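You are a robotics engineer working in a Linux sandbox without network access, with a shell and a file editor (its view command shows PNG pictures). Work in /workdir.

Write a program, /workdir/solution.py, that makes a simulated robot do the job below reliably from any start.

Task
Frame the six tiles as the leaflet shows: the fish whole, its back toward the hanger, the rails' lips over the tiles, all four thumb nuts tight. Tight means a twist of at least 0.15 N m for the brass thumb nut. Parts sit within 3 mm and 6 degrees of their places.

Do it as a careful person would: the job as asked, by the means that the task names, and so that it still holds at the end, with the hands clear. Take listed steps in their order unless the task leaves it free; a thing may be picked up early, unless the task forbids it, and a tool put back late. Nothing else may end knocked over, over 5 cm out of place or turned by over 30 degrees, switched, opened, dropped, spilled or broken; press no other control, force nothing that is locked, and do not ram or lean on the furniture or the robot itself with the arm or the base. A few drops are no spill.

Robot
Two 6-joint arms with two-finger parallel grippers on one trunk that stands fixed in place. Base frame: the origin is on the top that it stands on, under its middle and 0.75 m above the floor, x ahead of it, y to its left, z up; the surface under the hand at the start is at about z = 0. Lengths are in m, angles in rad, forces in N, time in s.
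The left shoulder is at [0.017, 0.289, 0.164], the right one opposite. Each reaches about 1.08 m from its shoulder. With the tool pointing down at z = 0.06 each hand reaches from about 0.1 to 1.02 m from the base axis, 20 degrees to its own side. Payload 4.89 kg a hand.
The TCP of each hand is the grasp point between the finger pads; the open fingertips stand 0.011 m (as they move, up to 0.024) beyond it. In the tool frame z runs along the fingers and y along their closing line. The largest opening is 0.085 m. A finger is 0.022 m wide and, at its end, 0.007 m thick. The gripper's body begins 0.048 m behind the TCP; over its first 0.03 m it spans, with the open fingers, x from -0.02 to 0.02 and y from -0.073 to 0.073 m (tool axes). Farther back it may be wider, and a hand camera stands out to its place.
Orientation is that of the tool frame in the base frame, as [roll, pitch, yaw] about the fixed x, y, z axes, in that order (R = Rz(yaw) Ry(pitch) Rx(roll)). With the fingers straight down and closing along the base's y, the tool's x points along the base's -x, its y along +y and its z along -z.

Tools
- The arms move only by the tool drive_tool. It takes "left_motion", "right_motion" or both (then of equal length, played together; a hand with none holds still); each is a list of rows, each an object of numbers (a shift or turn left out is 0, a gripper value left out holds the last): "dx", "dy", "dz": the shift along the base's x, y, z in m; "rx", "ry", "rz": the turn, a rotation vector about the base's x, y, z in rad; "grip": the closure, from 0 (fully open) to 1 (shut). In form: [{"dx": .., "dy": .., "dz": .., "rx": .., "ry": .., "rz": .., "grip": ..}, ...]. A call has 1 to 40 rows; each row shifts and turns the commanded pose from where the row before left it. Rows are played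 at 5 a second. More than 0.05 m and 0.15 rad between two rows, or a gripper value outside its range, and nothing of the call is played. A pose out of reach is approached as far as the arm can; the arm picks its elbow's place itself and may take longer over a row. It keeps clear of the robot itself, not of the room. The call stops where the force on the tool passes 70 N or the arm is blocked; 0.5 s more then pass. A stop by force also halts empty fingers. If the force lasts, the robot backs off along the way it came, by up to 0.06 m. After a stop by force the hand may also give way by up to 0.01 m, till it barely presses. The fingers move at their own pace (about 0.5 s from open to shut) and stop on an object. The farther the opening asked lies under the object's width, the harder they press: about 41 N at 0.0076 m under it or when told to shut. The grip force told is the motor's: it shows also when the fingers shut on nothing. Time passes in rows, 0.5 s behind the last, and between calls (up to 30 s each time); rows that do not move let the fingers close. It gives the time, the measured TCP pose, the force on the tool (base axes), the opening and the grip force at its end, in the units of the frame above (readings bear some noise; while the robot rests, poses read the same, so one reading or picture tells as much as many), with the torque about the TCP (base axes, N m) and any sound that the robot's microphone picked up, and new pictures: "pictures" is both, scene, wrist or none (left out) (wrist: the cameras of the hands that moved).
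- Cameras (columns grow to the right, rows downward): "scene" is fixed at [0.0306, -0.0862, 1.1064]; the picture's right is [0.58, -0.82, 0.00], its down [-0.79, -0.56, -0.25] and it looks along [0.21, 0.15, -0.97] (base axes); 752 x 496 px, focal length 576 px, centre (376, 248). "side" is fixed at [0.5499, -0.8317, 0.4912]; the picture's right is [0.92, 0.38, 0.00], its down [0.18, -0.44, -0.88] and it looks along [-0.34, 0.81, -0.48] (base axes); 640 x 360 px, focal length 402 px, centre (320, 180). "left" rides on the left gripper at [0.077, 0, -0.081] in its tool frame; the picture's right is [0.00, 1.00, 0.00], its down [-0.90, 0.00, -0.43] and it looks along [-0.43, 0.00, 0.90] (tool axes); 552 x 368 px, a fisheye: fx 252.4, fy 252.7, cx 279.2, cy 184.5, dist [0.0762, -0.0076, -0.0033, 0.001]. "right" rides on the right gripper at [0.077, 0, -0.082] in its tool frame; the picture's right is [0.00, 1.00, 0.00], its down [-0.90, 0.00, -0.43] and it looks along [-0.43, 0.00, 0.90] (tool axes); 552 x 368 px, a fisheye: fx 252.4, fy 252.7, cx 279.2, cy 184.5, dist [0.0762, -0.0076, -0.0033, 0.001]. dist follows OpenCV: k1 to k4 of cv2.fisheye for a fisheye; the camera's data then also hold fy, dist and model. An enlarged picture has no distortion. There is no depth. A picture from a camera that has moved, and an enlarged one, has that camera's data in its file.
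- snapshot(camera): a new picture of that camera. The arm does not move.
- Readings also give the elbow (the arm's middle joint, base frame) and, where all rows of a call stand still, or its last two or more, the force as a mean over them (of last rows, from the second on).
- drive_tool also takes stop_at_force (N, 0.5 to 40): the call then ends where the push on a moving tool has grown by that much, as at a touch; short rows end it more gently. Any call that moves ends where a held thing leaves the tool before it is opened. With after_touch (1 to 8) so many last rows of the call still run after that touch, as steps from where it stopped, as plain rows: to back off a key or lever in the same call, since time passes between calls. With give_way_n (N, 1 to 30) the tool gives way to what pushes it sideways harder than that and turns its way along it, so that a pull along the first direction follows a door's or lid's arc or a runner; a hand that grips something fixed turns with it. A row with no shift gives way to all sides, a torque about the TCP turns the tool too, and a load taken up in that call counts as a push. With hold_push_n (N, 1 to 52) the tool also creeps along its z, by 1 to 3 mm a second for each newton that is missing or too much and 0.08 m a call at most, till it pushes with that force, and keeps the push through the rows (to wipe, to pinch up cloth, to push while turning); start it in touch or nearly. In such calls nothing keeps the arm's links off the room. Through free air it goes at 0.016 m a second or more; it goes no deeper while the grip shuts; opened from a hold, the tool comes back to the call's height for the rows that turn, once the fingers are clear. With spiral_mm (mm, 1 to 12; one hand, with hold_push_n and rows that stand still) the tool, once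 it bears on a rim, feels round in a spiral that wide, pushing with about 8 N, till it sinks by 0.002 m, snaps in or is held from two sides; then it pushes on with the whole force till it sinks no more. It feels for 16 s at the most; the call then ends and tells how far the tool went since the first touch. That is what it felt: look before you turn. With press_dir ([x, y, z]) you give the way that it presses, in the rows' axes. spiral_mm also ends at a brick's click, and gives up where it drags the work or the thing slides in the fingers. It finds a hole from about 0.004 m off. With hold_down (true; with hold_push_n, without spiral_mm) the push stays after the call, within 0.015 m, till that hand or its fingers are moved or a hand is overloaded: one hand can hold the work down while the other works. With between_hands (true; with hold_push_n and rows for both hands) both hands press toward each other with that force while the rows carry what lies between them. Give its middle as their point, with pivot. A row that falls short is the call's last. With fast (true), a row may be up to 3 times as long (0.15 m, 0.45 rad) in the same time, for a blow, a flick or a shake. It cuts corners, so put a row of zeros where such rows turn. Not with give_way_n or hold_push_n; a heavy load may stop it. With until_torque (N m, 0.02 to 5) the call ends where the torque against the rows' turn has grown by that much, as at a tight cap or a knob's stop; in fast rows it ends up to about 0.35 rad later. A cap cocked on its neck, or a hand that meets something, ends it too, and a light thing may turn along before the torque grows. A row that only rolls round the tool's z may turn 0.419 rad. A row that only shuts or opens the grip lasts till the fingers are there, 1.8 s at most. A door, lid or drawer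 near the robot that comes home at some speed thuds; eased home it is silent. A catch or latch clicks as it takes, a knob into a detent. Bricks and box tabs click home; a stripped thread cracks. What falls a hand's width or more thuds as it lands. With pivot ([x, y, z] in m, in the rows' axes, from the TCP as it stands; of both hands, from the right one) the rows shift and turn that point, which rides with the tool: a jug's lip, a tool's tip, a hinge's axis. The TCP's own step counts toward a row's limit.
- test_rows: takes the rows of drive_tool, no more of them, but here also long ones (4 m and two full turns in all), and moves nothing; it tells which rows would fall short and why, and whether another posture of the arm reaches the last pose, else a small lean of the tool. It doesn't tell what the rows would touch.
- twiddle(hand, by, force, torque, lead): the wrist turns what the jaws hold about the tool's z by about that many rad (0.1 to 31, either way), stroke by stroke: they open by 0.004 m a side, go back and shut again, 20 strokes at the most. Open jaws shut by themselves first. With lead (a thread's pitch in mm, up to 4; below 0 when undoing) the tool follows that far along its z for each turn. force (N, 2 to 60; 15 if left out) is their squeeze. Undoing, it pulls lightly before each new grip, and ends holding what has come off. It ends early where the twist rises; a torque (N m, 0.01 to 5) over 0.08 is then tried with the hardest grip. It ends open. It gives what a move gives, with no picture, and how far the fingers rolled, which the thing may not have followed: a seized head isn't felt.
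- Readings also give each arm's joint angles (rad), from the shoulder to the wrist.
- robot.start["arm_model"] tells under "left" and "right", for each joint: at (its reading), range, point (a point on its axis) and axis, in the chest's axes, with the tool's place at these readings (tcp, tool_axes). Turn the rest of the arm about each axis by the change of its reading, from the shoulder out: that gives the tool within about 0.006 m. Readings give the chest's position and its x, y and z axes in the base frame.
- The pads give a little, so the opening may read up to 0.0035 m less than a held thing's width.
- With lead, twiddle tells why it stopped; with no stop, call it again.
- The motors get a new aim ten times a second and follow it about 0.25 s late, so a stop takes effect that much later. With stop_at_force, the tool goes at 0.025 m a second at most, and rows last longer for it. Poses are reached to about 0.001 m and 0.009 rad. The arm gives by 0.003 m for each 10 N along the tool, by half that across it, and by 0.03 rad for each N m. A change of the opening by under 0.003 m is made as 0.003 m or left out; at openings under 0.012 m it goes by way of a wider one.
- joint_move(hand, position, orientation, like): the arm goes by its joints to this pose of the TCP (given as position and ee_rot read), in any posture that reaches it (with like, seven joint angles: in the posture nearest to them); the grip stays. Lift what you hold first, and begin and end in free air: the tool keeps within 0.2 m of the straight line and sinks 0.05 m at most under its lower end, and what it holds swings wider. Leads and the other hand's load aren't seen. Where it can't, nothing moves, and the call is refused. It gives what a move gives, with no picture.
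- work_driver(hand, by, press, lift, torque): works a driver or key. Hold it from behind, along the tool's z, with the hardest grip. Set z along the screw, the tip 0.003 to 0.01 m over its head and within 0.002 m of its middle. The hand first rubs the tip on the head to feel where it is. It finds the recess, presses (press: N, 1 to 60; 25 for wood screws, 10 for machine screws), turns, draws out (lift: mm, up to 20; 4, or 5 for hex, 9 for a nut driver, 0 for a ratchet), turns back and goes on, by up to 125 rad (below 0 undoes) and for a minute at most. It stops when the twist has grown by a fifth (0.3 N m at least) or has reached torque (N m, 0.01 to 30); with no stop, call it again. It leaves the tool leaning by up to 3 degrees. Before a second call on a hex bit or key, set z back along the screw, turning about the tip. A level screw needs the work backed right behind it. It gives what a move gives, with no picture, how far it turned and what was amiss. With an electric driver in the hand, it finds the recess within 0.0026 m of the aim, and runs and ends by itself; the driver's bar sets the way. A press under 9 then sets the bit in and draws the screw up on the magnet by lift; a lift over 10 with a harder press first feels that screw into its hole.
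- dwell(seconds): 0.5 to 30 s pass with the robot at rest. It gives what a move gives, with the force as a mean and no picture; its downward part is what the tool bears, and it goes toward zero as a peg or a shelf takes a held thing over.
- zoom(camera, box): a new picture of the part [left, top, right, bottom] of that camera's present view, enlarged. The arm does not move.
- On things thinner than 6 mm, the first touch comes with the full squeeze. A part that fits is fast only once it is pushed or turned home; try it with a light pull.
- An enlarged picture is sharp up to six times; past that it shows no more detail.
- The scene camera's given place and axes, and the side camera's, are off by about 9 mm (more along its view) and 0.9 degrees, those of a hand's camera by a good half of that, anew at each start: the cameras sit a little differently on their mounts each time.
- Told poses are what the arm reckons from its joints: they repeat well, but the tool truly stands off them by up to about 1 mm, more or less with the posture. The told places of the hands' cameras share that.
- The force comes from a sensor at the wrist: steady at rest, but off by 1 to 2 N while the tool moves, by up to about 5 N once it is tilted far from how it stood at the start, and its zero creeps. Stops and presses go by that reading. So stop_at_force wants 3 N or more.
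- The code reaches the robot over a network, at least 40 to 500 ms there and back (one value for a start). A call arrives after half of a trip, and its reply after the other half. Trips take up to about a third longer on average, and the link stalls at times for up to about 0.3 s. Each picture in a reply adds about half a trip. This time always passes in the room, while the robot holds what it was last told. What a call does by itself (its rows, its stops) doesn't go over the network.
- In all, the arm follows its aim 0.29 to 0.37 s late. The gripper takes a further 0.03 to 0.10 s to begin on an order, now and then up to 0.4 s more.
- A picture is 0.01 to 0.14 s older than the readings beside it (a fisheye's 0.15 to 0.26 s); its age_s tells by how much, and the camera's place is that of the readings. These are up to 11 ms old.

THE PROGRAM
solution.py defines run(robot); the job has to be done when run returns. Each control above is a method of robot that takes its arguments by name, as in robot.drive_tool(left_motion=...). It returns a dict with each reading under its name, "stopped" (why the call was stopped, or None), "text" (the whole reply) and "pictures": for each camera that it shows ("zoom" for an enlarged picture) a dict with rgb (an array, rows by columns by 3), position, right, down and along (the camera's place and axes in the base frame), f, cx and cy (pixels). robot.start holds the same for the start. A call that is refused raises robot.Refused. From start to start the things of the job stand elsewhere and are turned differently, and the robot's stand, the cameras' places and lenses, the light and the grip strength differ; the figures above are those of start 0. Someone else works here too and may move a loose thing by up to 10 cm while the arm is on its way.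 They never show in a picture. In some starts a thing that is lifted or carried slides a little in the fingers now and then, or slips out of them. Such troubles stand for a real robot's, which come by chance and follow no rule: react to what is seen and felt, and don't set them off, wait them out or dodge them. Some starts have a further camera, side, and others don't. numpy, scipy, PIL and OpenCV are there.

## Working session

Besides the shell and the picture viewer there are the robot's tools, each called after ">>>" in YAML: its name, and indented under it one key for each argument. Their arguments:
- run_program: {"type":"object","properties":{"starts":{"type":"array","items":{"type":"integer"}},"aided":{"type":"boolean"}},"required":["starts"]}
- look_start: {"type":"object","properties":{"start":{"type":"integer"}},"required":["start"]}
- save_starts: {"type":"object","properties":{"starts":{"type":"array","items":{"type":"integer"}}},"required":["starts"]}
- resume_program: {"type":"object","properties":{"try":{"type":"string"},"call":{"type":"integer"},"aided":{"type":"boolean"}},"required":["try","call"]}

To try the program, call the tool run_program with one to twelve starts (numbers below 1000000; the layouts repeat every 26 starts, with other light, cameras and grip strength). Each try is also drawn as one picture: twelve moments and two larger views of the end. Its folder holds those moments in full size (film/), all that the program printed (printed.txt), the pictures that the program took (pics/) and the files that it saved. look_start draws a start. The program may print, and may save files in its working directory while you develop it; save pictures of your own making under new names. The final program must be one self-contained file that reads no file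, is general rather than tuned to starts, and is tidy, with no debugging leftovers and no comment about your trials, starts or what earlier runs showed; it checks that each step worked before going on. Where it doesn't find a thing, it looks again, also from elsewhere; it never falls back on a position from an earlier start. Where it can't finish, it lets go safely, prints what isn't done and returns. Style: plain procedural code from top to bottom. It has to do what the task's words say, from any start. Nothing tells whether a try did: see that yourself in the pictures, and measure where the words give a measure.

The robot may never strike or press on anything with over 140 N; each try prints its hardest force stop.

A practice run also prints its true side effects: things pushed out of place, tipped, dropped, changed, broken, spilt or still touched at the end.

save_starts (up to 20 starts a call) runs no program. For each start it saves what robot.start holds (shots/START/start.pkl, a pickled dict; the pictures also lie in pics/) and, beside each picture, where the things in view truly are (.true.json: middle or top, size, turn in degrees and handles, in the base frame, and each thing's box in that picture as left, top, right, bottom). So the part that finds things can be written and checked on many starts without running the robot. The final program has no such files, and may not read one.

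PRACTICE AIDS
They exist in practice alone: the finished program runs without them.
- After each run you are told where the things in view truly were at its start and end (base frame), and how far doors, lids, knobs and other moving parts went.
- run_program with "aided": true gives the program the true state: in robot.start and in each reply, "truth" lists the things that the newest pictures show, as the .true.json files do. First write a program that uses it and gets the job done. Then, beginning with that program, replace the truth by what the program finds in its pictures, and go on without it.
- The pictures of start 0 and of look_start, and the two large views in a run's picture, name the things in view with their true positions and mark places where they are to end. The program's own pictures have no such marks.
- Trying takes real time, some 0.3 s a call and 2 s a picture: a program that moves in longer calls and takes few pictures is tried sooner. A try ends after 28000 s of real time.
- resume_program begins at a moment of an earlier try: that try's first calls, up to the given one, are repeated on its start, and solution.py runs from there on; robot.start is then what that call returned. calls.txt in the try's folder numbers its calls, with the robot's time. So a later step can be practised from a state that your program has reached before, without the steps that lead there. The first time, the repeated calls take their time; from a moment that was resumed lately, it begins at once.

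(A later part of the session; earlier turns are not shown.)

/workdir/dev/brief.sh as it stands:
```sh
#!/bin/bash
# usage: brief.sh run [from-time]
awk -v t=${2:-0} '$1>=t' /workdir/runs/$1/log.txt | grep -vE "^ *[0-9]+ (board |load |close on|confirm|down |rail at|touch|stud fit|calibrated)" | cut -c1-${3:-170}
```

>>> run_program:
  starts: [85,61,62,63,64,65,66,67,68,69,70,71]

```text
start 85: the program ran to its end; ended at 1323 s after 787 calls; force stops 0; side effects: none; picture: runs/043_start85/film.png
truly, at the start (base frame, m): picture backboard middle [0.189, -0.015, 0.019], turned -149.0 degrees; blue picture tile middle [0.397, 0.032, 0.005], turned -95.0 degrees; pink picture tile middle [0.118, 0.156, 0.005], turned 11.0 degrees; yellow picture tile middle [0.288, 0.26, 0.005], turned -137.0 degrees; green picture tile middle [0.126, 0.257, 0.005], turned 178.0 degrees; purple picture tile middle [0.348, 0.364, 0.005], turned 80.0 degrees; orange picture tile middle [0.049, 0.284, 0.005], turned 75.0 degrees; short frame rail middle [0.442, -0.427, 0.008], turned 99.0 degrees; long frame rail middle [0.357, 0.186, 0.008], turned -91.0 degrees; short frame rail middle [0.221, -0.373, 0.008], turned 14.0 degrees; long frame rail middle [0.383, -0.224, 0.008], turned 93.0 degrees; brass thumb nut middle [-0.01, -0.248, 0.007], turned 62.0 degrees; brass thumb nut middle [0.094, -0.189, 0.007], turned 22.0 degrees; brass thumb nut middle [0.236, -0.218, 0.007], turned -31.0 degrees; brass thumb nut middle [0.138, -0.276, 0.007], turned 119.0 degrees; tile picture leaflet middle [0.556, -0.031, 0.133], turned -93.0 degrees
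truly, at the end (base frame, m): picture backboard middle [0.229, -0.014, 0.019], turned -147.0 degrees; blue picture tile middle [0.279, 0.001, 0.019], turned -148.0 degrees; pink picture tile middle [0.236, -0.026, 0.019], turned -147.0 degrees; yellow picture tile middle [0.193, -0.054, 0.019], turned -147.0 degrees; green picture tile middle [0.252, 0.044, 0.019], turned -148.0 degrees; purple picture tile middle [0.208, 0.017, 0.019], turned -147.0 degrees; orange picture tile middle [0.166, -0.01, 0.019], turned -147.0 degrees; short frame rail middle [0.295, 0.041, 0.022], turned 122.0 degrees; long frame rail middle [0.191, 0.045, 0.021], turned -148.0 degrees; short frame rail middle [0.151, -0.051, 0.022], turned -57.0 degrees; long frame rail middle [0.255, -0.055, 0.021], turned 33.0 degrees; brass thumb nut middle [0.116, 0.0, 0.036], turned 55.0 degrees; brass thumb nut middle [0.33, -0.01, 0.036], turned 8.0 degrees; brass thumb nut middle [0.183, -0.104, 0.036], turned -21.0 degrees; brass thumb nut middle [0.263, 0.094, 0.036], turned 67.0 degrees; small turntable leaflet middle [0.379, 0.86, 0.133], turned -90.0 degrees
The frame is finished.

start 61: the program ran to its end; ended at 1719 s after 867 calls; force stops 0; side effects: none; picture: runs/043_start61/film.png
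truly, at the start (base frame, m): picture backboard middle [0.348, -0.038, 0.019], turned -84.0 degrees; blue picture tile middle [0.57, 0.226, 0.005], turned -94.0 degrees; pink picture tile middle [0.193, 0.326, 0.005], turned 135.0 degrees; yellow picture tile middle [0.249, 0.12, 0.005], turned 98.0 degrees; green picture tile middle [0.403, 0.212, 0.005], turned -67.0 degrees; purple picture tile middle [0.21, 0.205, 0.005], turned -95.0 degrees; orange picture tile middle [0.361, 0.128, 0.005], turned 16.0 degrees; short frame rail middle [0.144, -0.241, 0.008], turned 21.0 degrees; long frame rail middle [0.137, 0.052, 0.008], turned -115.0 degrees; short frame rail middle [0.234, -0.39, 0.008], turned -171.0 degrees; long frame rail middle [0.359, -0.183, 0.008], turned -2.0 degrees; brass thumb nut middle [0.466, -0.303, 0.007], turned -35.0 degrees; brass thumb nut middle [0.268, -0.45, 0.007], turned 133.0 degrees; brass thumb nut middle [0.388, -0.396, 0.007], turned 137.0 degrees; brass thumb nut middle [0.312, -0.314, 0.007], turned -39.0 degrees; tile picture leaflet middle [0.631, -0.029, 0.133], turned -91.0 degrees
truly, at the end (base frame, m): picture backboard middle [0.348, -0.039, 0.019], turned -84.0 degrees; blue picture tile middle [0.57, 0.226, 0.005], turned -94.0 degrees; pink picture tile middle [0.362, -0.038, 0.019], turned -84.0 degrees; yellow picture tile middle [0.249, 0.12, 0.005], turned 98.0 degrees; green picture tile middle [0.403, 0.212, 0.005], turned -67.0 degrees; purple picture tile middle [0.21, 0.205, 0.005], turned -95.0 degrees; orange picture tile middle [0.361, 0.128, 0.005], turned 16.0 degrees; short frame rail middle [0.144, -0.241, 0.008], turned 21.0 degrees; long frame rail middle [0.137, 0.052, 0.008], turned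 -115.0 degrees; short frame rail middle [0.234, -0.39, 0.008], turned -171.0 degrees; long frame rail middle [0.359, -0.183, 0.008], turned -2.0 degrees; brass thumb nut middle [0.466, -0.303, 0.007], turned -35.0 degrees; brass thumb nut middle [0.268, -0.45, 0.007], turned 133.0 degrees; brass thumb nut middle [0.388, -0.396, 0.007], turned 137.0 degrees; brass thumb nut middle [0.312, -0.314, 0.007], turned -39.0 degrees; steel spindle middle [0.233, 0.639, 0.041], turned 90.0 degrees
gave up

start 62: the program ran to its end; ended at 1507 s after 746 calls; force stops 0; side effects: none; picture: runs/043_start62/film.png
truly, at the start (base frame, m): picture backboard middle [0.259, -0.028, 0.019], turned -151.0 degrees; blue picture tile middle [0.41, 0.21, 0.005], turned -174.0 degrees; pink picture tile middle [0.431, 0.329, 0.005], turned 142.0 degrees; yellow picture tile middle [0.333, 0.228, 0.005], turned -8.0 degrees; green picture tile middle [0.172, 0.348, 0.005], turned -173.0 degrees; purple picture tile middle [0.338, 0.152, 0.005], turned -97.0 degrees; orange picture tile middle [0.266, 0.164, 0.005], turned -93.0 degrees; short frame rail middle [0.284, -0.249, 0.008], turned -2.0 degrees; long frame rail middle [0.46, 0.034, 0.008], turned -97.0 degrees; short frame rail middle [0.38, -0.376, 0.008], turned -85.0 degrees; long frame rail middle [0.433, -0.18, 0.008], turned 90.0 degrees; brass thumb nut middle [0.324, -0.185, 0.007], turned -109.0 degrees; brass thumb nut middle [0.206, -0.322, 0.007], turned 111.0 degrees; brass thumb nut middle [0.326, -0.359, 0.007], turned 3.0 degrees; brass thumb nut middle [0.253, -0.183, 0.007], turned -109.0 degrees; unfired bud vase middle [0.58, -0.51, 0.038], turned -90.0 degrees
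truly, at the end (base frame, m): picture backboard middle [0.26, -0.028, 0.019], turned -151.0 degrees; blue picture tile middle [0.311, -0.017, 0.019], turned -151.0 degrees; pink picture tile middle [0.267, -0.041, 0.019], turned -152.0 degrees; yellow picture tile middle [0.223, -0.066, 0.019], turned -151.0 degrees; green picture tile middle [0.287, 0.028, 0.019], turned -151.0 degrees; purple picture tile middle [0.242, 0.004, 0.019], turned -151.0 degrees; orange picture tile middle [0.198, -0.021, 0.019], turned -151.0 degrees; short frame rail middle [0.33, 0.023, 0.022], turned 119.0 degrees; long frame rail middle [0.226, 0.034, 0.021], turned -151.0 degrees; short frame rail middle [0.18, -0.06, 0.022], turned -61.0 degrees; long frame rail middle [0.284, -0.071, 0.021], turned 29.0 degrees; brass thumb nut middle [0.361, -0.03, 0.036], turned -118.0 degrees; brass thumb nut middle [0.148, -0.006, 0.036], turned 70.0 degrees; brass thumb nut middle [0.301, 0.078, 0.036], turned -11.0 degrees; brass thumb nut middle [0.208, -0.114, 0.036], turned -147.0 degrees; steel spindle middle [0.233, 0.639, 0.041], turned 90.0 degrees
The frame is finished.

start 63: the program ran to its end; ended at 1119 s after 656 calls; force stops 0; side effects: none; picture: runs/043_start63/film.png
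truly, at the start (base frame, m): picture backboard middle [0.335, 0.01, 0.019], turned -91.0 degrees; blue picture tile middle [0.205, 0.384, 0.005], turned -152.0 degrees; pink picture tile middle [0.542, 0.31, 0.005], turned 0.0 degrees; yellow picture tile middle [0.102, 0.091, 0.005], turned 32.0 degrees; green picture tile middle [0.359, 0.315, 0.005], turned 66.0 degrees; purple picture tile middle [0.183, 0.06, 0.005], turned 97.0 degrees; orange picture tile middle [0.135, 0.232, 0.005], turned -40.0 degrees; short frame rail middle [0.346, -0.207, 0.008], turned -76.0 degrees; long frame rail middle [0.294, 0.203, 0.008], turned -8.0 degrees; short frame rail middle [0.158, -0.13, 0.008], turned 74.0 degrees; long frame rail middle [0.357, -0.336, 0.008], turned -2.0 degrees; brass thumb nut middle [0.268, -0.477, 0.007], turned -127.0 degrees; brass thumb nut middle [0.425, -0.155, 0.007], turned -124.0 degrees; brass thumb nut middle [0.553, -0.285, 0.007], turned 99.0 degrees; tile picture leaflet middle [0.629, 0.033, 0.133], turned -90.0 degrees; unfired bud vase middle [0.58, -0.51, 0.038], turned -90.0 degrees
truly, at the end (base frame, m): picture backboard middle [0.334, 0.008, 0.019], turned -90.0 degrees; blue picture tile middle [0.349, 0.059, 0.019], turned -91.0 degrees; pink picture tile middle [0.348, 0.008, 0.019], turned -90.0 degrees; yellow picture tile middle [0.348, -0.043, 0.019], turned -90.0 degrees; green picture tile middle [0.298, 0.059, 0.019], turned -90.0 degrees; purple picture tile middle [0.298, 0.008, 0.019], turned -90.0 degrees; orange picture tile middle [0.298, -0.043, 0.019], turned -90.0 degrees; short frame rail middle [0.323, -0.077, 0.022], turned 0.0 degrees; long frame rail middle [0.264, 0.009, 0.021], turned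 -91.0 degrees; short frame rail middle [0.324, 0.094, 0.022], turned 180.0 degrees; long frame rail middle [0.383, 0.008, 0.021], turned 90.0 degrees; brass thumb nut middle [0.262, 0.096, 0.036], turned -133.0 degrees; brass thumb nut middle [0.384, -0.079, 0.036], turned -158.0 degrees; brass thumb nut middle [0.261, -0.078, 0.036], turned 46.0 degrees; brass thumb nut middle [0.386, 0.095, 0.036], turned -81.0 degrees; steel spindle middle [0.233, 0.639, 0.041], turned 90.0 degrees
The frame is finished.

start 64: the program ran to its end; ended at 1289 s after 676 calls; force stops 0; side effects: none; picture: runs/043_start64/film.png
truly, at the start (base frame, m): picture backboard middle [0.275, -0.056, 0.019], turned -91.0 degrees; blue picture tile middle [0.208, 0.326, 0.005], turned 159.0 degrees; pink picture tile middle [0.12, 0.019, 0.005], turned -43.0 degrees; yellow picture tile middle [0.404, 0.007, 0.005], turned 96.0 degrees; green picture tile middle [0.053, 0.245, 0.005], turned -20.0 degrees; purple picture tile middle [0.244, 0.136, 0.005], turned 5.0 degrees; orange picture tile middle [0.302, 0.351, 0.005], turned -125.0 degrees; short frame rail middle [0.318, -0.402, 0.008], turned 90.0 degrees; long frame rail middle [0.367, 0.184, 0.008], turned 129.0 degrees; short frame rail middle [0.403, -0.194, 0.008], turned 87.0 degrees; long frame rail middle [0.456, -0.334, 0.008], turned -168.0 degrees; brass thumb nut middle [0.207, -0.241, 0.007], turned -73.0 degrees; brass thumb nut middle [0.076, -0.071, 0.007], turned 118.0 degrees; brass thumb nut middle [0.146, -0.047, 0.007], turned -132.0 degrees; brass thumb nut middle [0.169, -0.324, 0.007], turned -48.0 degrees; unfired bud vase middle [0.53, -0.51, 0.038], turned -90.0 degrees
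truly, at the end (base frame, m): picture backboard middle [0.277, -0.061, 0.019], turned -93.0 degrees; blue picture tile middle [0.295, -0.011, 0.019], turned -93.0 degrees; pink picture tile middle [0.292, -0.062, 0.019], turned -93.0 degrees; yellow picture tile middle [0.289, -0.112, 0.019], turned -93.0 degrees; green picture tile middle [0.243, -0.007, 0.019], turned -93.0 degrees; purple picture tile middle [0.241, -0.059, 0.019], turned -93.0 degrees; orange picture tile middle [0.238, -0.11, 0.019], turned -94.0 degrees; short frame rail middle [0.271, 0.025, 0.022], turned 177.0 degrees; long frame rail middle [0.326, -0.064, 0.021], turned 87.0 degrees; short frame rail middle [0.262, -0.146, 0.022], turned -3.0 degrees; long frame rail middle [0.206, -0.057, 0.021], turned -93.0 degrees; brass thumb nut middle [0.323, -0.151, 0.036], turned -154.0 degrees; brass thumb nut middle [0.332, 0.024, 0.036], turned -134.0 degrees; brass thumb nut middle [0.2, -0.145, 0.036], turned -166.0 degrees; brass thumb nut middle [0.209, 0.03, 0.036], turned -57.0 degrees; small turntable leaflet middle [0.379, 0.86, 0.133], turned -90.0 degrees
The frame is finished.

start 65: the program ran to its end; ended at 1065 s after 649 calls; force stops 0; side effects: none; picture: runs/043_start65/film.png
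truly, at the start (base frame, m): picture backboard middle [0.316, 0.02, 0.019], turned -90.0 degrees; blue picture tile middle [0.319, 0.228, 0.005], turned -111.0 degrees; pink picture tile middle [0.206, 0.375, 0.005], turned -151.0 degrees; yellow picture tile middle [0.099, -0.026, 0.005], turned 79.0 degrees; green picture tile middle [0.435, 0.358, 0.005], turned -148.0 degrees; purple picture tile middle [0.332, 0.345, 0.005], turned 4.0 degrees; orange picture tile middle [0.141, 0.135, 0.005], turned -150.0 degrees; short frame rail middle [0.303, -0.171, 0.008], turned 33.0 degrees; long frame rail middle [0.484, 0.11, 0.008], turned -91.0 degrees; short frame rail middle [0.158, -0.144, 0.008], turned 83.0 degrees; long frame rail middle [0.455, -0.311, 0.008], turned 87.0 degrees; brass thumb nut middle [0.397, -0.303, 0.007], turned -136.0 degrees; brass thumb nut middle [0.335, -0.382, 0.007], turned 133.0 degrees; brass thumb nut middle [0.405, -0.179, 0.007], turned -158.0 degrees; brass thumb nut middle [0.171, -0.291, 0.007], turned 123.0 degrees; unfired bud vase middle [0.58, -0.46, 0.038], turned -90.0 degrees
truly, at the end (base frame, m): picture backboard middle [0.314, 0.022, 0.019], turned -90.0 degrees; blue picture tile middle [0.328, 0.072, 0.019], turned -90.0 degrees; pink picture tile middle [0.328, 0.022, 0.019], turned -90.0 degrees; yellow picture tile middle [0.329, -0.029, 0.019], turned -90.0 degrees; green picture tile middle [0.278, 0.073, 0.019], turned -90.0 degrees; purple picture tile middle [0.277, 0.021, 0.019], turned -90.0 degrees; orange picture tile middle [0.277, -0.029, 0.019], turned -90.0 degrees; short frame rail middle [0.303, -0.064, 0.022], turned 0.0 degrees; long frame rail middle [0.242, 0.021, 0.021],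 turned -90.0 degrees; short frame rail middle [0.303, 0.107, 0.022], turned -180.0 degrees; long frame rail middle [0.363, 0.022, 0.021], turned 90.0 degrees; brass thumb nut middle [0.241, -0.066, 0.036], turned -148.0 degrees; brass thumb nut middle [0.364, 0.109, 0.036], turned 125.0 degrees; brass thumb nut middle [0.364, -0.066, 0.036], turned 167.0 degrees; brass thumb nut middle [0.241, 0.109, 0.036], turned 115.0 degrees; steel spindle middle [0.233, 0.689, 0.041], turned 90.0 degrees
The frame is finished.

start 66: the program ran to its end; ended at 1110 s after 676 calls; force stops 0; side effects: none; picture: runs/043_start66/film.png
truly, at the start (base frame, m): picture backboard middle [0.309, -0.028, 0.019], turned -91.0 degrees; blue picture tile middle [0.073, 0.174, 0.005], turned 156.0 degrees; pink picture tile middle [0.456, -0.091, 0.005], turned 15.0 degrees; yellow picture tile middle [0.195, 0.289, 0.005], turned 129.0 degrees; green picture tile middle [0.176, 0.151, 0.005], turned 139.0 degrees; purple picture tile middle [0.346, 0.161, 0.005], turned -58.0 degrees; orange picture tile middle [0.163, 0.048, 0.005], turned 19.0 degrees; short frame rail middle [0.202, -0.18, 0.008], turned -1.0 degrees; long frame rail middle [0.446, 0.183, 0.008], turned 89.0 degrees; short frame rail middle [0.226, -0.286, 0.008], turned -172.0 degrees; long frame rail middle [0.449, -0.259, 0.008], turned -115.0 degrees; brass thumb nut middle [0.152, -0.029, 0.007], turned 21.0 degrees; brass thumb nut middle [0.29, -0.403, 0.007], turned 76.0 degrees; brass thumb nut middle [0.216, -0.472, 0.007], turned 39.0 degrees; brass thumb nut middle [0.086, -0.051, 0.007], turned 138.0 degrees; tile picture leaflet middle [0.62, -0.034, 0.133], turned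 -89.0 degrees
truly, at the end (base frame, m): picture backboard middle [0.308, -0.027, 0.019], turned -91.0 degrees; blue picture tile middle [0.322, 0.023, 0.019], turned -91.0 degrees; pink picture tile middle [0.322, -0.027, 0.019], turned -91.0 degrees; yellow picture tile middle [0.321, -0.078, 0.019], turned -91.0 degrees; green picture tile middle [0.272, 0.024, 0.019], turned -91.0 degrees; purple picture tile middle [0.271, -0.026, 0.019], turned -91.0 degrees; orange picture tile middle [0.27, -0.077, 0.019], turned -91.0 degrees; short frame rail middle [0.296, -0.113, 0.022], turned -1.0 degrees; long frame rail middle [0.356, -0.027, 0.021], turned 89.0 degrees; short frame rail middle [0.298, 0.058, 0.022], turned 179.0 degrees; long frame rail middle [0.237, -0.027, 0.021], turned -91.0 degrees; brass thumb nut middle [0.234, -0.113, 0.036], turned -9.0 degrees; brass thumb nut middle [0.358, -0.115, 0.036], turned 45.0 degrees; brass thumb nut middle [0.359, 0.06, 0.036], turned 93.0 degrees; brass thumb nut middle [0.236, 0.061, 0.036], turned 132.0 degrees; small turntable leaflet middle [0.428, 0.86, 0.133], turned -90.0 degrees
The frame is finished.

start 67: the program ran to its end; ended at 1315 s after 661 calls; force stops 0; side effects: none; picture: runs/043_start67/film.png
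truly, at the start (base frame, m): picture backboard middle [0.3, -0.03, 0.019], turned -92.0 degrees; blue picture tile middle [0.365, 0.272, 0.005], turned 14.0 degrees; pink picture tile middle [0.114, -0.046, 0.005], turned 92.0 degrees; yellow picture tile middle [0.087, 0.073, 0.005], turned 119.0 degrees; green picture tile middle [0.347, 0.352, 0.005], turned 39.0 degrees; purple picture tile middle [0.225, 0.289, 0.005], turned -32.0 degrees; orange picture tile middle [0.258, 0.181, 0.005], turned 103.0 degrees; short frame rail middle [0.482, -0.098, 0.008], turned -96.0 degrees; long frame rail middle [0.453, 0.123, 0.008], turned -108.0 degrees; short frame rail middle [0.142, -0.19, 0.008], turned -13.0 degrees; long frame rail middle [0.383, -0.258, 0.008], turned 65.0 degrees; brass thumb nut middle [0.543, -0.292, 0.007], turned -62.0 degrees; brass thumb nut middle [0.287, -0.264, 0.007], turned 41.0 degrees; brass thumb nut middle [0.164, -0.286, 0.007], turned 12.0 degrees; brass thumb nut middle [0.174, -0.112, 0.007], turned -68.0 degrees; tile picture leaflet middle [0.628, -0.026, 0.133], turned -89.0 degrees
truly, at the end (base frame, m): picture backboard middle [0.297, -0.029, 0.019], turned -92.0 degrees; blue picture tile middle [0.314, 0.021, 0.019], turned -92.0 degrees; pink picture tile middle [0.311, -0.03, 0.019], turned -92.0 degrees; yellow picture tile middle [0.31, -0.081, 0.019], turned -93.0 degrees; green picture tile middle [0.263, 0.023, 0.019], turned -92.0 degrees; purple picture tile middle [0.261, -0.028, 0.019], turned -92.0 degrees; orange picture tile middle [0.259, -0.078, 0.019], turned -92.0 degrees; short frame rail middle [0.289, 0.057, 0.022], turned 177.0 degrees; long frame rail middle [0.226, -0.026, 0.021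], turned -92.0 degrees; short frame rail middle [0.282, -0.114, 0.022], turned -2.0 degrees; long frame rail middle [0.347, -0.031, 0.021], turned 88.0 degrees; brass thumb nut middle [0.352, 0.056, 0.036], turned -72.0 degrees; brass thumb nut middle [0.344, -0.118, 0.036], turned 6.0 degrees; brass thumb nut middle [0.228, 0.061, 0.036], turned 2.0 degrees; brass thumb nut middle [0.221, -0.113, 0.036], turned -86.0 degrees; steel spindle middle [0.233, 0.639, 0.041], turned 90.0 degrees
The frame is finished.

start 68: the program ran to its end; ended at 1161 s after 665 calls; force stops 0; side effects: none; picture: runs/043_start68/film.png
truly, at the start (base frame, m): picture backboard middle [0.355, 0.052, 0.019], turned 93.0 degrees; blue picture tile middle [0.332, 0.447, 0.005], turned 51.0 degrees; pink picture tile middle [0.109, -0.023, 0.005], turned -4.0 degrees; yellow picture tile middle [0.32, 0.361, 0.005], turned -114.0 degrees; green picture tile middle [0.18, 0.418, 0.005], turned 151.0 degrees; purple picture tile middle [0.176, 0.229, 0.005], turned 71.0 degrees; orange picture tile middle [0.506, 0.359, 0.005], turned -35.0 degrees; short frame rail middle [0.331, -0.082, 0.008], turned -2.0 degrees; long frame rail middle [0.387, 0.269, 0.008], turned -16.0 degrees; short frame rail middle [0.16, -0.192, 0.008], turned -12.0 degrees; long frame rail middle [0.394, -0.253, 0.008], turned 71.0 degrees; brass thumb nut middle [0.18, -0.291, 0.007], turned 95.0 degrees; brass thumb nut middle [0.311, -0.143, 0.007], turned -11.0 degrees; brass thumb nut middle [0.182, -0.02, 0.007], turned -96.0 degrees; brass thumb nut middle [0.233, -0.402, 0.007], turned 51.0 degrees; tile picture leaflet middle [0.611, 0.069, 0.133], turned -89.0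 degrees
truly, at the end (base frame, m): picture backboard middle [0.353, 0.047, 0.019], turned 94.0 degrees; blue picture tile middle [0.342, -0.006, 0.019], turned 93.0 degrees; pink picture tile middle [0.34, 0.046, 0.019], turned 94.0 degrees; yellow picture tile middle [0.336, 0.097, 0.019], turned 93.0 degrees; green picture tile middle [0.393, -0.003, 0.019], turned 93.0 degrees; purple picture tile middle [0.39, 0.049, 0.019], turned 93.0 degrees; orange picture tile middle [0.387, 0.099, 0.019], turned 93.0 degrees; short frame rail middle [0.369, -0.038, 0.022], turned 3.0 degrees; long frame rail middle [0.305, 0.044, 0.021], turned -87.0 degrees; short frame rail middle [0.36, 0.133, 0.022], turned -176.0 degrees; long frame rail middle [0.424, 0.051, 0.021], turned 93.0 degrees; brass thumb nut middle [0.297, 0.13, 0.036], turned 70.0 degrees; brass thumb nut middle [0.308, -0.044, 0.036], turned -42.0 degrees; brass thumb nut middle [0.431, -0.036, 0.036], turned -143.0 degrees; brass thumb nut middle [0.42, 0.138, 0.036], turned 23.0 degrees; plaster mould leaflet middle [0.409, -0.82, 0.133], turned -90.0 degrees
The frame is finished.

start 69: the program ran to its end; ended at 1093 s after 641 calls; force stops 0; side effects: none; picture: runs/043_start69/film.png
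truly, at the start (base frame, m): picture backboard middle [0.312, -0.015, 0.019], turned -88.0 degrees; blue picture tile middle [0.342, 0.17, 0.005], turned -92.0 degrees; pink picture tile middle [0.126, 0.069, 0.005], turned -173.0 degrees; yellow picture tile middle [0.146, 0.169, 0.005], turned 41.0 degrees; green picture tile middle [0.446, 0.327, 0.005], turned -80.0 degrees; purple picture tile middle [0.34, 0.32, 0.005], turned -154.0 degrees; orange picture tile middle [0.048, 0.163, 0.005], turned -34.0 degrees; short frame rail middle [0.115, -0.094, 0.008], turned -23.0 degrees; long frame rail middle [0.474, 0.119, 0.008], turned -88.0 degrees; short frame rail middle [0.257, -0.259, 0.008], turned 177.0 degrees; long frame rail middle [0.432, -0.193, 0.008], turned 92.0 degrees; brass thumb nut middle [0.333, -0.182, 0.007], turned -151.0 degrees; brass thumb nut middle [0.118, -0.27, 0.007], turned 179.0 degrees; brass thumb nut middle [0.469, -0.448, 0.007], turned 45.0 degrees; brass thumb nut middle [0.48, -0.208, 0.007], turned -73.0 degrees; unfired bud vase middle [0.58, -0.51, 0.038], turned -90.0 degrees
truly, at the end (base frame, m): picture backboard middle [0.311, -0.014, 0.019], turned -87.0 degrees; blue picture tile middle [0.322, 0.037, 0.019], turned -87.0 degrees; pink picture tile middle [0.325, -0.013, 0.019], turned -87.0 degrees; yellow picture tile middle [0.329, -0.064, 0.019], turned -87.0 degrees; green picture tile middle [0.271, 0.035, 0.019], turned -87.0 degrees; purple picture tile middle [0.274, -0.016, 0.019], turned -87.0 degrees; orange picture tile middle [0.277, -0.067, 0.019], turned -87.0 degrees; short frame rail middle [0.303, -0.1, 0.022], turned 3.0 degrees; long frame rail middle [0.24, -0.018, 0.021], turned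 -87.0 degrees; short frame rail middle [0.296, 0.071, 0.022], turned -177.0 degrees; long frame rail middle [0.36, -0.011, 0.021], turned 93.0 degrees; brass thumb nut middle [0.365, -0.099, 0.036], turned 160.0 degrees; brass thumb nut middle [0.242, -0.104, 0.036], turned 87.0 degrees; brass thumb nut middle [0.234, 0.07, 0.036], turned 60.0 degrees; brass thumb nut middle [0.357, 0.076, 0.036], turned -97.0 degrees; steel spindle middle [0.233, 0.639, 0.041], turned 90.0 degrees
The frame is finished.

start 70: the program ran to its end; ended at 1297 s after 705 calls; force stops 0; side effects: none; picture: runs/043_start70/film.png
truly, at the start (base frame, m): picture backboard middle [0.277, 0.025, 0.019], turned -87.0 degrees; blue picture tile middle [0.413, 0.161, 0.005], turned 78.0 degrees; pink picture tile middle [0.135, -0.045, 0.005], turned -131.0 degrees; yellow picture tile middle [0.134, 0.107, 0.005], turned 35.0 degrees; green picture tile middle [0.488, 0.249, 0.005], turned 121.0 degrees; purple picture tile middle [0.083, 0.246, 0.005], turned 52.0 degrees; orange picture tile middle [0.315, 0.18, 0.005], turned 31.0 degrees; short frame rail middle [0.1, -0.279, 0.008], turned 140.0 degrees; long frame rail middle [0.33, 0.42, 0.008], turned -124.0 degrees; short frame rail middle [0.379, -0.353, 0.008], turned -30.0 degrees; long frame rail middle [0.365, -0.158, 0.008], turned 35.0 degrees; brass thumb nut middle [0.198, -0.429, 0.007], turned 101.0 degrees; brass thumb nut middle [0.176, -0.18, 0.007], turned -171.0 degrees; brass thumb nut middle [0.093, -0.131, 0.007], turned -33.0 degrees; brass thumb nut middle [0.226, -0.113, 0.007], turned -62.0 degrees; unfired bud vase middle [0.53, -0.46, 0.038], turned -90.0 degrees
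truly, at the end (base frame, m): picture backboard middle [0.28, 0.021, 0.019], turned -88.0 degrees; blue picture tile middle [0.293, 0.072, 0.019], turned -88.0 degrees; pink picture tile middle [0.295, 0.021, 0.019], turned -88.0 degrees; yellow picture tile middle [0.297, -0.029, 0.019], turned -88.0 degrees; green picture tile middle [0.242, 0.07, 0.019], turned -88.0 degrees; purple picture tile middle [0.244, 0.02, 0.019], turned -88.0 degrees; orange picture tile middle [0.246, -0.031, 0.019], turned -88.0 degrees; short frame rail middle [0.267, 0.106, 0.022], turned -178.0 degrees; long frame rail middle [0.21, 0.018, 0.021], turned -88.0 degrees; short frame rail middle [0.273, -0.065, 0.022], turned 2.0 degrees; long frame rail middle [0.329, 0.022, 0.021], turned 92.0 degrees; brass thumb nut middle [0.328, 0.11, 0.036], turned 120.0 degrees; brass thumb nut middle [0.334, -0.064, 0.036], turned 164.0 degrees; brass thumb nut middle [0.204, 0.105, 0.036], turned -15.0 degrees; brass thumb nut middle [0.21, -0.069, 0.036], turned -93.0 degrees; plaster mould leaflet middle [0.359, -0.87, 0.133], turned -90.0 degrees
The frame is finished.

start 71: the program ran to its end; ended at 1246 s after 679 calls; force stops 0; side effects: none; picture: runs/043_start71/film.png
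truly, at the start (base frame, m): picture backboard middle [0.253, 0.022, 0.019], turned -86.0 degrees; blue picture tile middle [0.352, 0.368, 0.005], turned 141.0 degrees; pink picture tile middle [0.383, 0.05, 0.005], turned 89.0 degrees; yellow picture tile middle [0.173, 0.263, 0.005], turned -132.0 degrees; green picture tile middle [0.081, 0.252, 0.005], turned 170.0 degrees; purple picture tile middle [0.235, 0.392, 0.005], turned -6.0 degrees; orange picture tile middle [0.334, 0.194, 0.005], turned 61.0 degrees; short frame rail middle [0.159, -0.24, 0.008], turned 12.0 degrees; long frame rail middle [0.413, 0.192, 0.008], turned -94.0 degrees; short frame rail middle [0.197, -0.322, 0.008], turned -169.0 degrees; long frame rail middle [0.405, -0.127, 0.008], turned 76.0 degrees; brass thumb nut middle [0.476, -0.245, 0.007], turned 116.0 degrees; brass thumb nut middle [0.092, 0.006, 0.007], turned -8.0 degrees; brass thumb nut middle [0.02, -0.192, 0.007], turned 40.0 degrees; brass thumb nut middle [0.129, -0.08, 0.007], turned -146.0 degrees; tile picture leaflet middle [0.572, 0.03, 0.133], turned -92.0 degrees
truly, at the end (base frame, m): picture backboard middle [0.255, 0.024, 0.019], turned -86.0 degrees; blue picture tile middle [0.266, 0.077, 0.019], turned -85.0 degrees; pink picture tile middle [0.269, 0.025, 0.019], turned -86.0 degrees; yellow picture tile middle [0.273, -0.025, 0.019], turned -86.0 degrees; green picture tile middle [0.215, 0.072, 0.019], turned -85.0 degrees; purple picture tile middle [0.219, 0.021, 0.019], turned -86.0 degrees; orange picture tile middle [0.223, -0.029, 0.019], turned -86.0 degrees; short frame rail middle [0.251, -0.062, 0.022], turned 5.0 degrees; long frame rail middle [0.185, 0.019, 0.021], turned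 -85.0 degrees; short frame rail middle [0.238, 0.108, 0.022], turned -175.0 degrees; long frame rail middle [0.304, 0.028, 0.022], turned 94.0 degrees; brass thumb nut middle [0.299, 0.115, 0.036], turned -67.0 degrees; brass thumb nut middle [0.176, 0.105, 0.036], turned -28.0 degrees; brass thumb nut middle [0.313, -0.059, 0.037], turned 98.0 degrees; brass thumb nut middle [0.19, -0.068, 0.036], turned 168.0 degrees; plaster mould leaflet middle [0.359, -0.87, 0.133], turned -90.0 degrees
The frame is finished.
```

```bash
cd /workdir; dev/brief.sh 043_start61 | head -40; echo; dev/brief.sh 043_start71 440 | cut -c1-230; cat dev/data.py
```

```text
 247 STATE 130 pink tile real 128
 247 plan pink tile right [0.194, 0.324, 0.026, 2.35, -0.0, 0.0] [0.364, -0.037, 0.04, -1.46, -0.0, 0.0] 0.696 0
 273 STOP stopped in row 13 (right hand): the held thing left the tool; the commanded pose is now the measured one
 273 DROPPED tile [0.261, 0.183, 0.085, 0.854, -0.002, 0.004]
 273 MISLAID [260.8, 183.0, 84.7, 0.2, -0.0, 48.9] True
 273 STATE 141 pink tile real 137
 307 examine tile pink [259.5, 200.8, 5.0, 0.0, 0.0, 60.1] [256.5, 199.6, 5.5, -10.4, 7.7, -116.5] 0.713
 307 STATE 159 pink tile real 150
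 307 plan detour left [0.262, 0.199, 0.027, -0.504, 0.522, -0.081] [0.291, 0.239, 0.022, -0.463, 0.349, 0.0] 1 None
 333 weight 0.7 [0.21, 0.0, -0.08] [-0.003, 0.0, 0.007, 0.034, -0.175, 0.081]
 336 weight 0.6 [0.17, 0.04, -0.06] [-0.003, 0.0, 0.007, 0.034, -0.175, 0.081]
 344 set down [291.2, 238.7, 1.4, -0.2, 0.0, 63.1] True 1.42
 346 STATE 175 pink tile real 163
 346 plan pink tile left [0.291, 0.239, 0.026, -0.469, -0.0, 0.0] [0.364, -0.037, 0.04, -3.031, -0.0, 0.0] 1 0
 376 slot pink tile [0.8, 1.2, 0.7, 1.2, 0.3, -0.2] 0.734
 382 nudge [0.0, 1.0] 1.28 0.261
 387 slot pink tile [0.9, 0.1, 0.7, 1.2, 0.3, -0.2] 0.712
 387 STATE 207 blue tile real 181
 430 examine tile blue [251.5, 122.1, 8.9, 1.3, 4.7, -173.0] [249.4, 118.9, 9.3, -14.4, 177.9, 3.1] 0.64
 445 examine tile blue [207.8, 204.3, 11.5, 0.3, -2.7, 175.9] [208.9, 205.2, 9.2, 178.0, -7.1, 0.6] 0.633
 478 examine tile blue [310.5, -46.8, 11.0, 15.4, -18.0, 96.8] [314.3, -45.9, 4.6, -15.9, 1.2, 96.5] 0.436
 494 examine tile blue [361.3, -33.2, 15.1, -7.1, -15.5, -86.8] [362.1, -37.2, 23.3, 117.6, 130.7, -8.1] 0.724
 688 examine tile blue [211.6, 203.6, 7.2, 7.9, 5.1, 174.2] [209.5, 203.2, 1.3, 5.6, 5.4, 175.1] 0.53
 704 examine tile blue [245.9, 115.0, 11.6, 18.7, -1.8, 9.7] [249.6, 119.2, -0.9, 2.1, -0.7, 9.4] 0.638
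 740 examine tile blue [211.6, 209.0, 11.1, -0.3, 22.5, -2.2] [209.5, 204.7, -0.2, -2.5, 7.2, 175.8] 0.617
 756 examine tile blue [224.8, 207.1, 51.4, -17.6, 22.5, 2.2] [206.9, 211.0, 21.8, -6.2, 28.9, -7.3] 0.296
 773 examine tile blue [201.8, 164.1, 14.3, -18.4, 17.8, -69.4] [215.9, 168.9, 27.2, -80.5, -88.6, 72.1] 0.169
 807 examine tile blue [402.1, 197.5, 22.9, -150.7, -31.0, -0.7] [402.7, 212.6, 9.4, -34.4, 174.5, -8.0] 0.583
 823 examine tile blue [358.6, 128.0, 7.2, 4.0, 0.3, -165.4] [360.6, 127.1, 0.1, -0.2, 1.2, -164.3] 0.647
 856 examine tile blue [204.3, 202.2, 10.0, -14.2, -0.9, 174.3] [209.0, 205.0, -1.2, -1.0, 2.9, 175.4] 0.597
 872 examine tile blue [237.9, 121.2, 14.3, 39.4, 14.3, -162.0] [249.9, 120.1, 8.9, 13.3, -179.3, 2.5] 0.568
 888 examine tile blue [186.6, 186.3, 40.6, -9.3, -14.0, 85.7] [181.9, 203.7, 30.0, 44.4, 75.9, 42.0] 0.248
 921 examine tile blue [245.9, 116.3, 7.0, 12.2, 0.8, 10.5] [250.1, 120.3, 8.8, 177.5, 13.9, -1.5] 0.502
 937 examine tile blue [362.0, -32.6, 13.9, 1.4, -2.7, 103.7] [362.1, -37.5, 22.9, 117.8, 130.5, -8.6] 0.713
 953 examine tile blue [343.6, -48.1, 58.9, -104.7, 97.3, -9.5] [350.2, -39.6, 54.1, 81.5, -51.0, -82.0] 0.32
 989 examine tile blue [400.7, 212.5, 8.5, -5.3, -14.2, -158.1] [402.1, 213.4, 12.0, -35.4, 175.5, -10.4] 0.609
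1005 examine tile blue [409.7, 211.3, 51.5, -11.1, 34.0, -63.0] [393.7, 218.7, 36.0, 74.6, 122.3, 35.9] 0.309
1021 examine tile blue [388.4, 236.1, 27.8, -98.5, 48.4, 89.2] [397.3, 216.5, 23.0, -67.9, 30.9, 92.3] 0.288
1059 examine tile blue [96.4, 384.5, 40.1, 33.6, -52.1, 114.1] None 0
1059 examine tile blue [25.6, 375.2, 41.4, 106.2, 3.0, -54.6] None 0

 469 slot short rail at the tail [-0.1, -1.0, 0.9, 0.1, 0.4, 0.2] 0.73
 469 STATE 287 short rail at the tail real 230
 469 plan detour right [0.204, -0.323, 0.029, 0.185, 0.524, 0.0] [0.206, -0.271, 0.029, 0.185, 0.524, 0.0] 1 None
 496 set down [200.4, -270.1, 0.2, -0.2, -0.1, -169.2] True 0.154
 498 STATE 301 short rail at the tail real 240
 498 plan short rail at the head left [0.201, -0.272, 0.033, 0.189, -0.0, 0.0] [0.236, 0.107, 0.047, 0.063, -0.0, 0.0] 1 0
 535 slot short rail at the head [-0.7, -0.7, 0.1, -0.5, -0.2, -0.0] 0.763
 535 STATE 324 long rail at the back real 257
 535 plan long rail at the back left [0.405, -0.128, 0.033, 1.328, -0.0, 0.0] [0.301, 0.026, 0.047, 1.636, -0.0, 0.0] 1 0
 567 rubbed [0.718, -1.125, 5.578, -1.118, 5.0, 8.593] [-1.6, -0.4, 10.9] [0.0, 0.17, -0.01]
 580 rubbed [0.027, -0.544, 5.696, 0.2, -2.535, 4.627] [0.0, -2.6, 3.4] [0.05, 0.05, 0.05]
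 588 rubbed [0.927, -0.844, 4.396, -0.8, 2.465, 2.627] [-1.3, -0.1, 10.6] [-0.01, 0.11, 0.01]
 603 rubbed [0.97, -0.398, 3.444, -0.447, 3.753, 3.814] [-1.4, 1.7, 7.9] [0.08, 0.04, -0.05]
 608 slot long rail at the back [-0.6, -0.7, 1.5, 0.1, 0.3, -0.5] 0.541
 608 STATE 369 long rail at the back real 306
 608 plan long rail at the belly left [0.412, 0.191, 0.033, 1.51, -0.0, 0.0] [0.184, 0.018, 0.047, 1.643, -0.0, 0.0] 1 0
 636 rubbed [-0.425, -0.218, 0.051, 2.711, -2.0, 5.593] [-0.9, -1.5, 1.7] [0.16, 0.12, 0.04]
 643 slot long rail at the belly [-1.1, -0.3, 0.2, -0.1, -0.2, -0.1] 0.792
 643 STATE 392 thumb nut 1 real 324
 643 plan thumb nut 3 left [0.131, -0.081, 0.029, 1.396, -0.0, 0.0] [0.187, -0.069, 0.058, 1.297, -0.0, 0.0] 1 2.44
 773 run down 38.5 True [0.4, 0.8, -6.0, 60.0, -3.0, 0.0]
 793 tight [0.07, 0.1, 0.11, 0.14, 0.19, 0.18, 0.16, 0.1, 0.05, 0.02, 0.14, 0.07, 0.03, 0.08, 0.19, 0.25] 0.02
 797 slot thumb nut 3 [0.2, -0.3, 0.1, -0.5, -0.8, 0.0] 0.852
 797 STATE 469 thumb nut 1 real 427
 797 plan thumb nut 1 left [0.021, -0.194, 0.029, 1.047, -0.0, 0.0] [0.312, -0.058, 0.058, 0.948, -0.0, 0.0] 1 2.44
 911 run down 30.4 True [0.1, -0.3, -5.0, 53.0, -2.0, -2.185]
 915 tight [0.19, 0.23, 0.25] 0.01
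 918 slot thumb nut 1 [-0.1, -0.2, 0.6, 0.6, 0.7, 0.0] 0.672
 918 STATE 526 thumb nut 1 real 505
 918 plan thumb nut 4 left [0.479, -0.247, 0.029, 0.698, -0.0, 0.0] [0.298, 0.116, 0.058, 0.604, -0.0, 0.0] 1 2.44
1058 run down 41.1 True [-0.5, 0.8, -3.9, 11.0, -6.0, -0.0]
1067 tight [0.18, 0.13, 0.11, 0.07, 0.02, 0.13, 0.2, 0.24] 0.02
1071 slot thumb nut 4 [0.4, -0.3, -0.3, 0.3, -0.0, 0.0] 0.569
1071 STATE 597 thumb nut 1 real 617
1071 plan detour left [0.098, 0.007, 0.027, 0.349, 0.524, 0.0] [0.145, -0.118, 0.027, 0.349, 0.524, 0.0] 1 None
1095 set down [140.6, -119.1, -0.4, 0.0, -0.2, 0.2] True -0.342
1098 STATE 611 thumb nut 1 real 629
1098 plan thumb nut 2 left [0.141, -0.119, 0.029, 0.353, -0.0, 0.0] [0.176, 0.106, 0.058, 0.254, -0.0, 0.0] 1 2.44
1224 run down 38 True [-0.7, 0.3, -5.9, 17.0, -0.0, -3.185]
1233 tight [0.16, 0.16, 0.1, 0.08, 0.04, 0.14, 0.2, 0.24] 0.02
1236 slot thumb nut 2 [0.3, -0.4, 0.1, -1.0, -0.6, 0.0] 0.736
exec(open('/workdir/dev/head.py').read())
FILES=[f for f in sorted(glob.glob('/workdir/runs/010_start*/D.pkl')+glob.glob('/workdir/runs/016_start*/D.pkl')) if '010_start4' not in f]
def load(f):
    D=pickle.load(open(f,'rb'))
    return D
def lit(v):
    v['log']=np.log(v['rgb'].astype(np.float32)+25); return v
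def name(f): return f.split('/')[-2]
def run_views(run):
    D=pickle.load(open(f'/workdir/runs/{run}/D.pkl','rb'))
    return D
def V(v):
    v=dict(v); v['rgb']=cv2.imdecode(v['jpg'],1); v['blockers']=list(v['blockers']); return lit(v)
def state(v):
    cell['steps']=leaflet_steps(); cell['board']=v['board']
    for st in cell['steps']:
        for s in st: s['filled']=s['name'] in v['filled']
def drop_sets(runs=None):
    out=[]
    for f in sorted(glob.glob('/workdir/runs/*/D.pkl')):
        run=name(f)
        if run<'024' or (runs and not any(run.startswith(r) for r in runs)): continue
        last=None
        for v in pickle.load(open(f,'rb')):
            if 'drop' in v:
                if last is None or not np.array_equal(last,v['place']): out.append((run,[]))
                out[-1][1].append(v); last=v['place']
    return out
def true_of(v):
    kind,col=v['drop']; key={'tile':f'{col} picture tile','nut':'brass thumb nut'}.get(kind) or kind.replace(' ',' frame ')
    T=[t for t in v['truth'] if t['name']==key]
    return min(T,key=lambda t:np.linalg.norm(t['centre'][:2]-v['place'][:2,3])) if T else None
```

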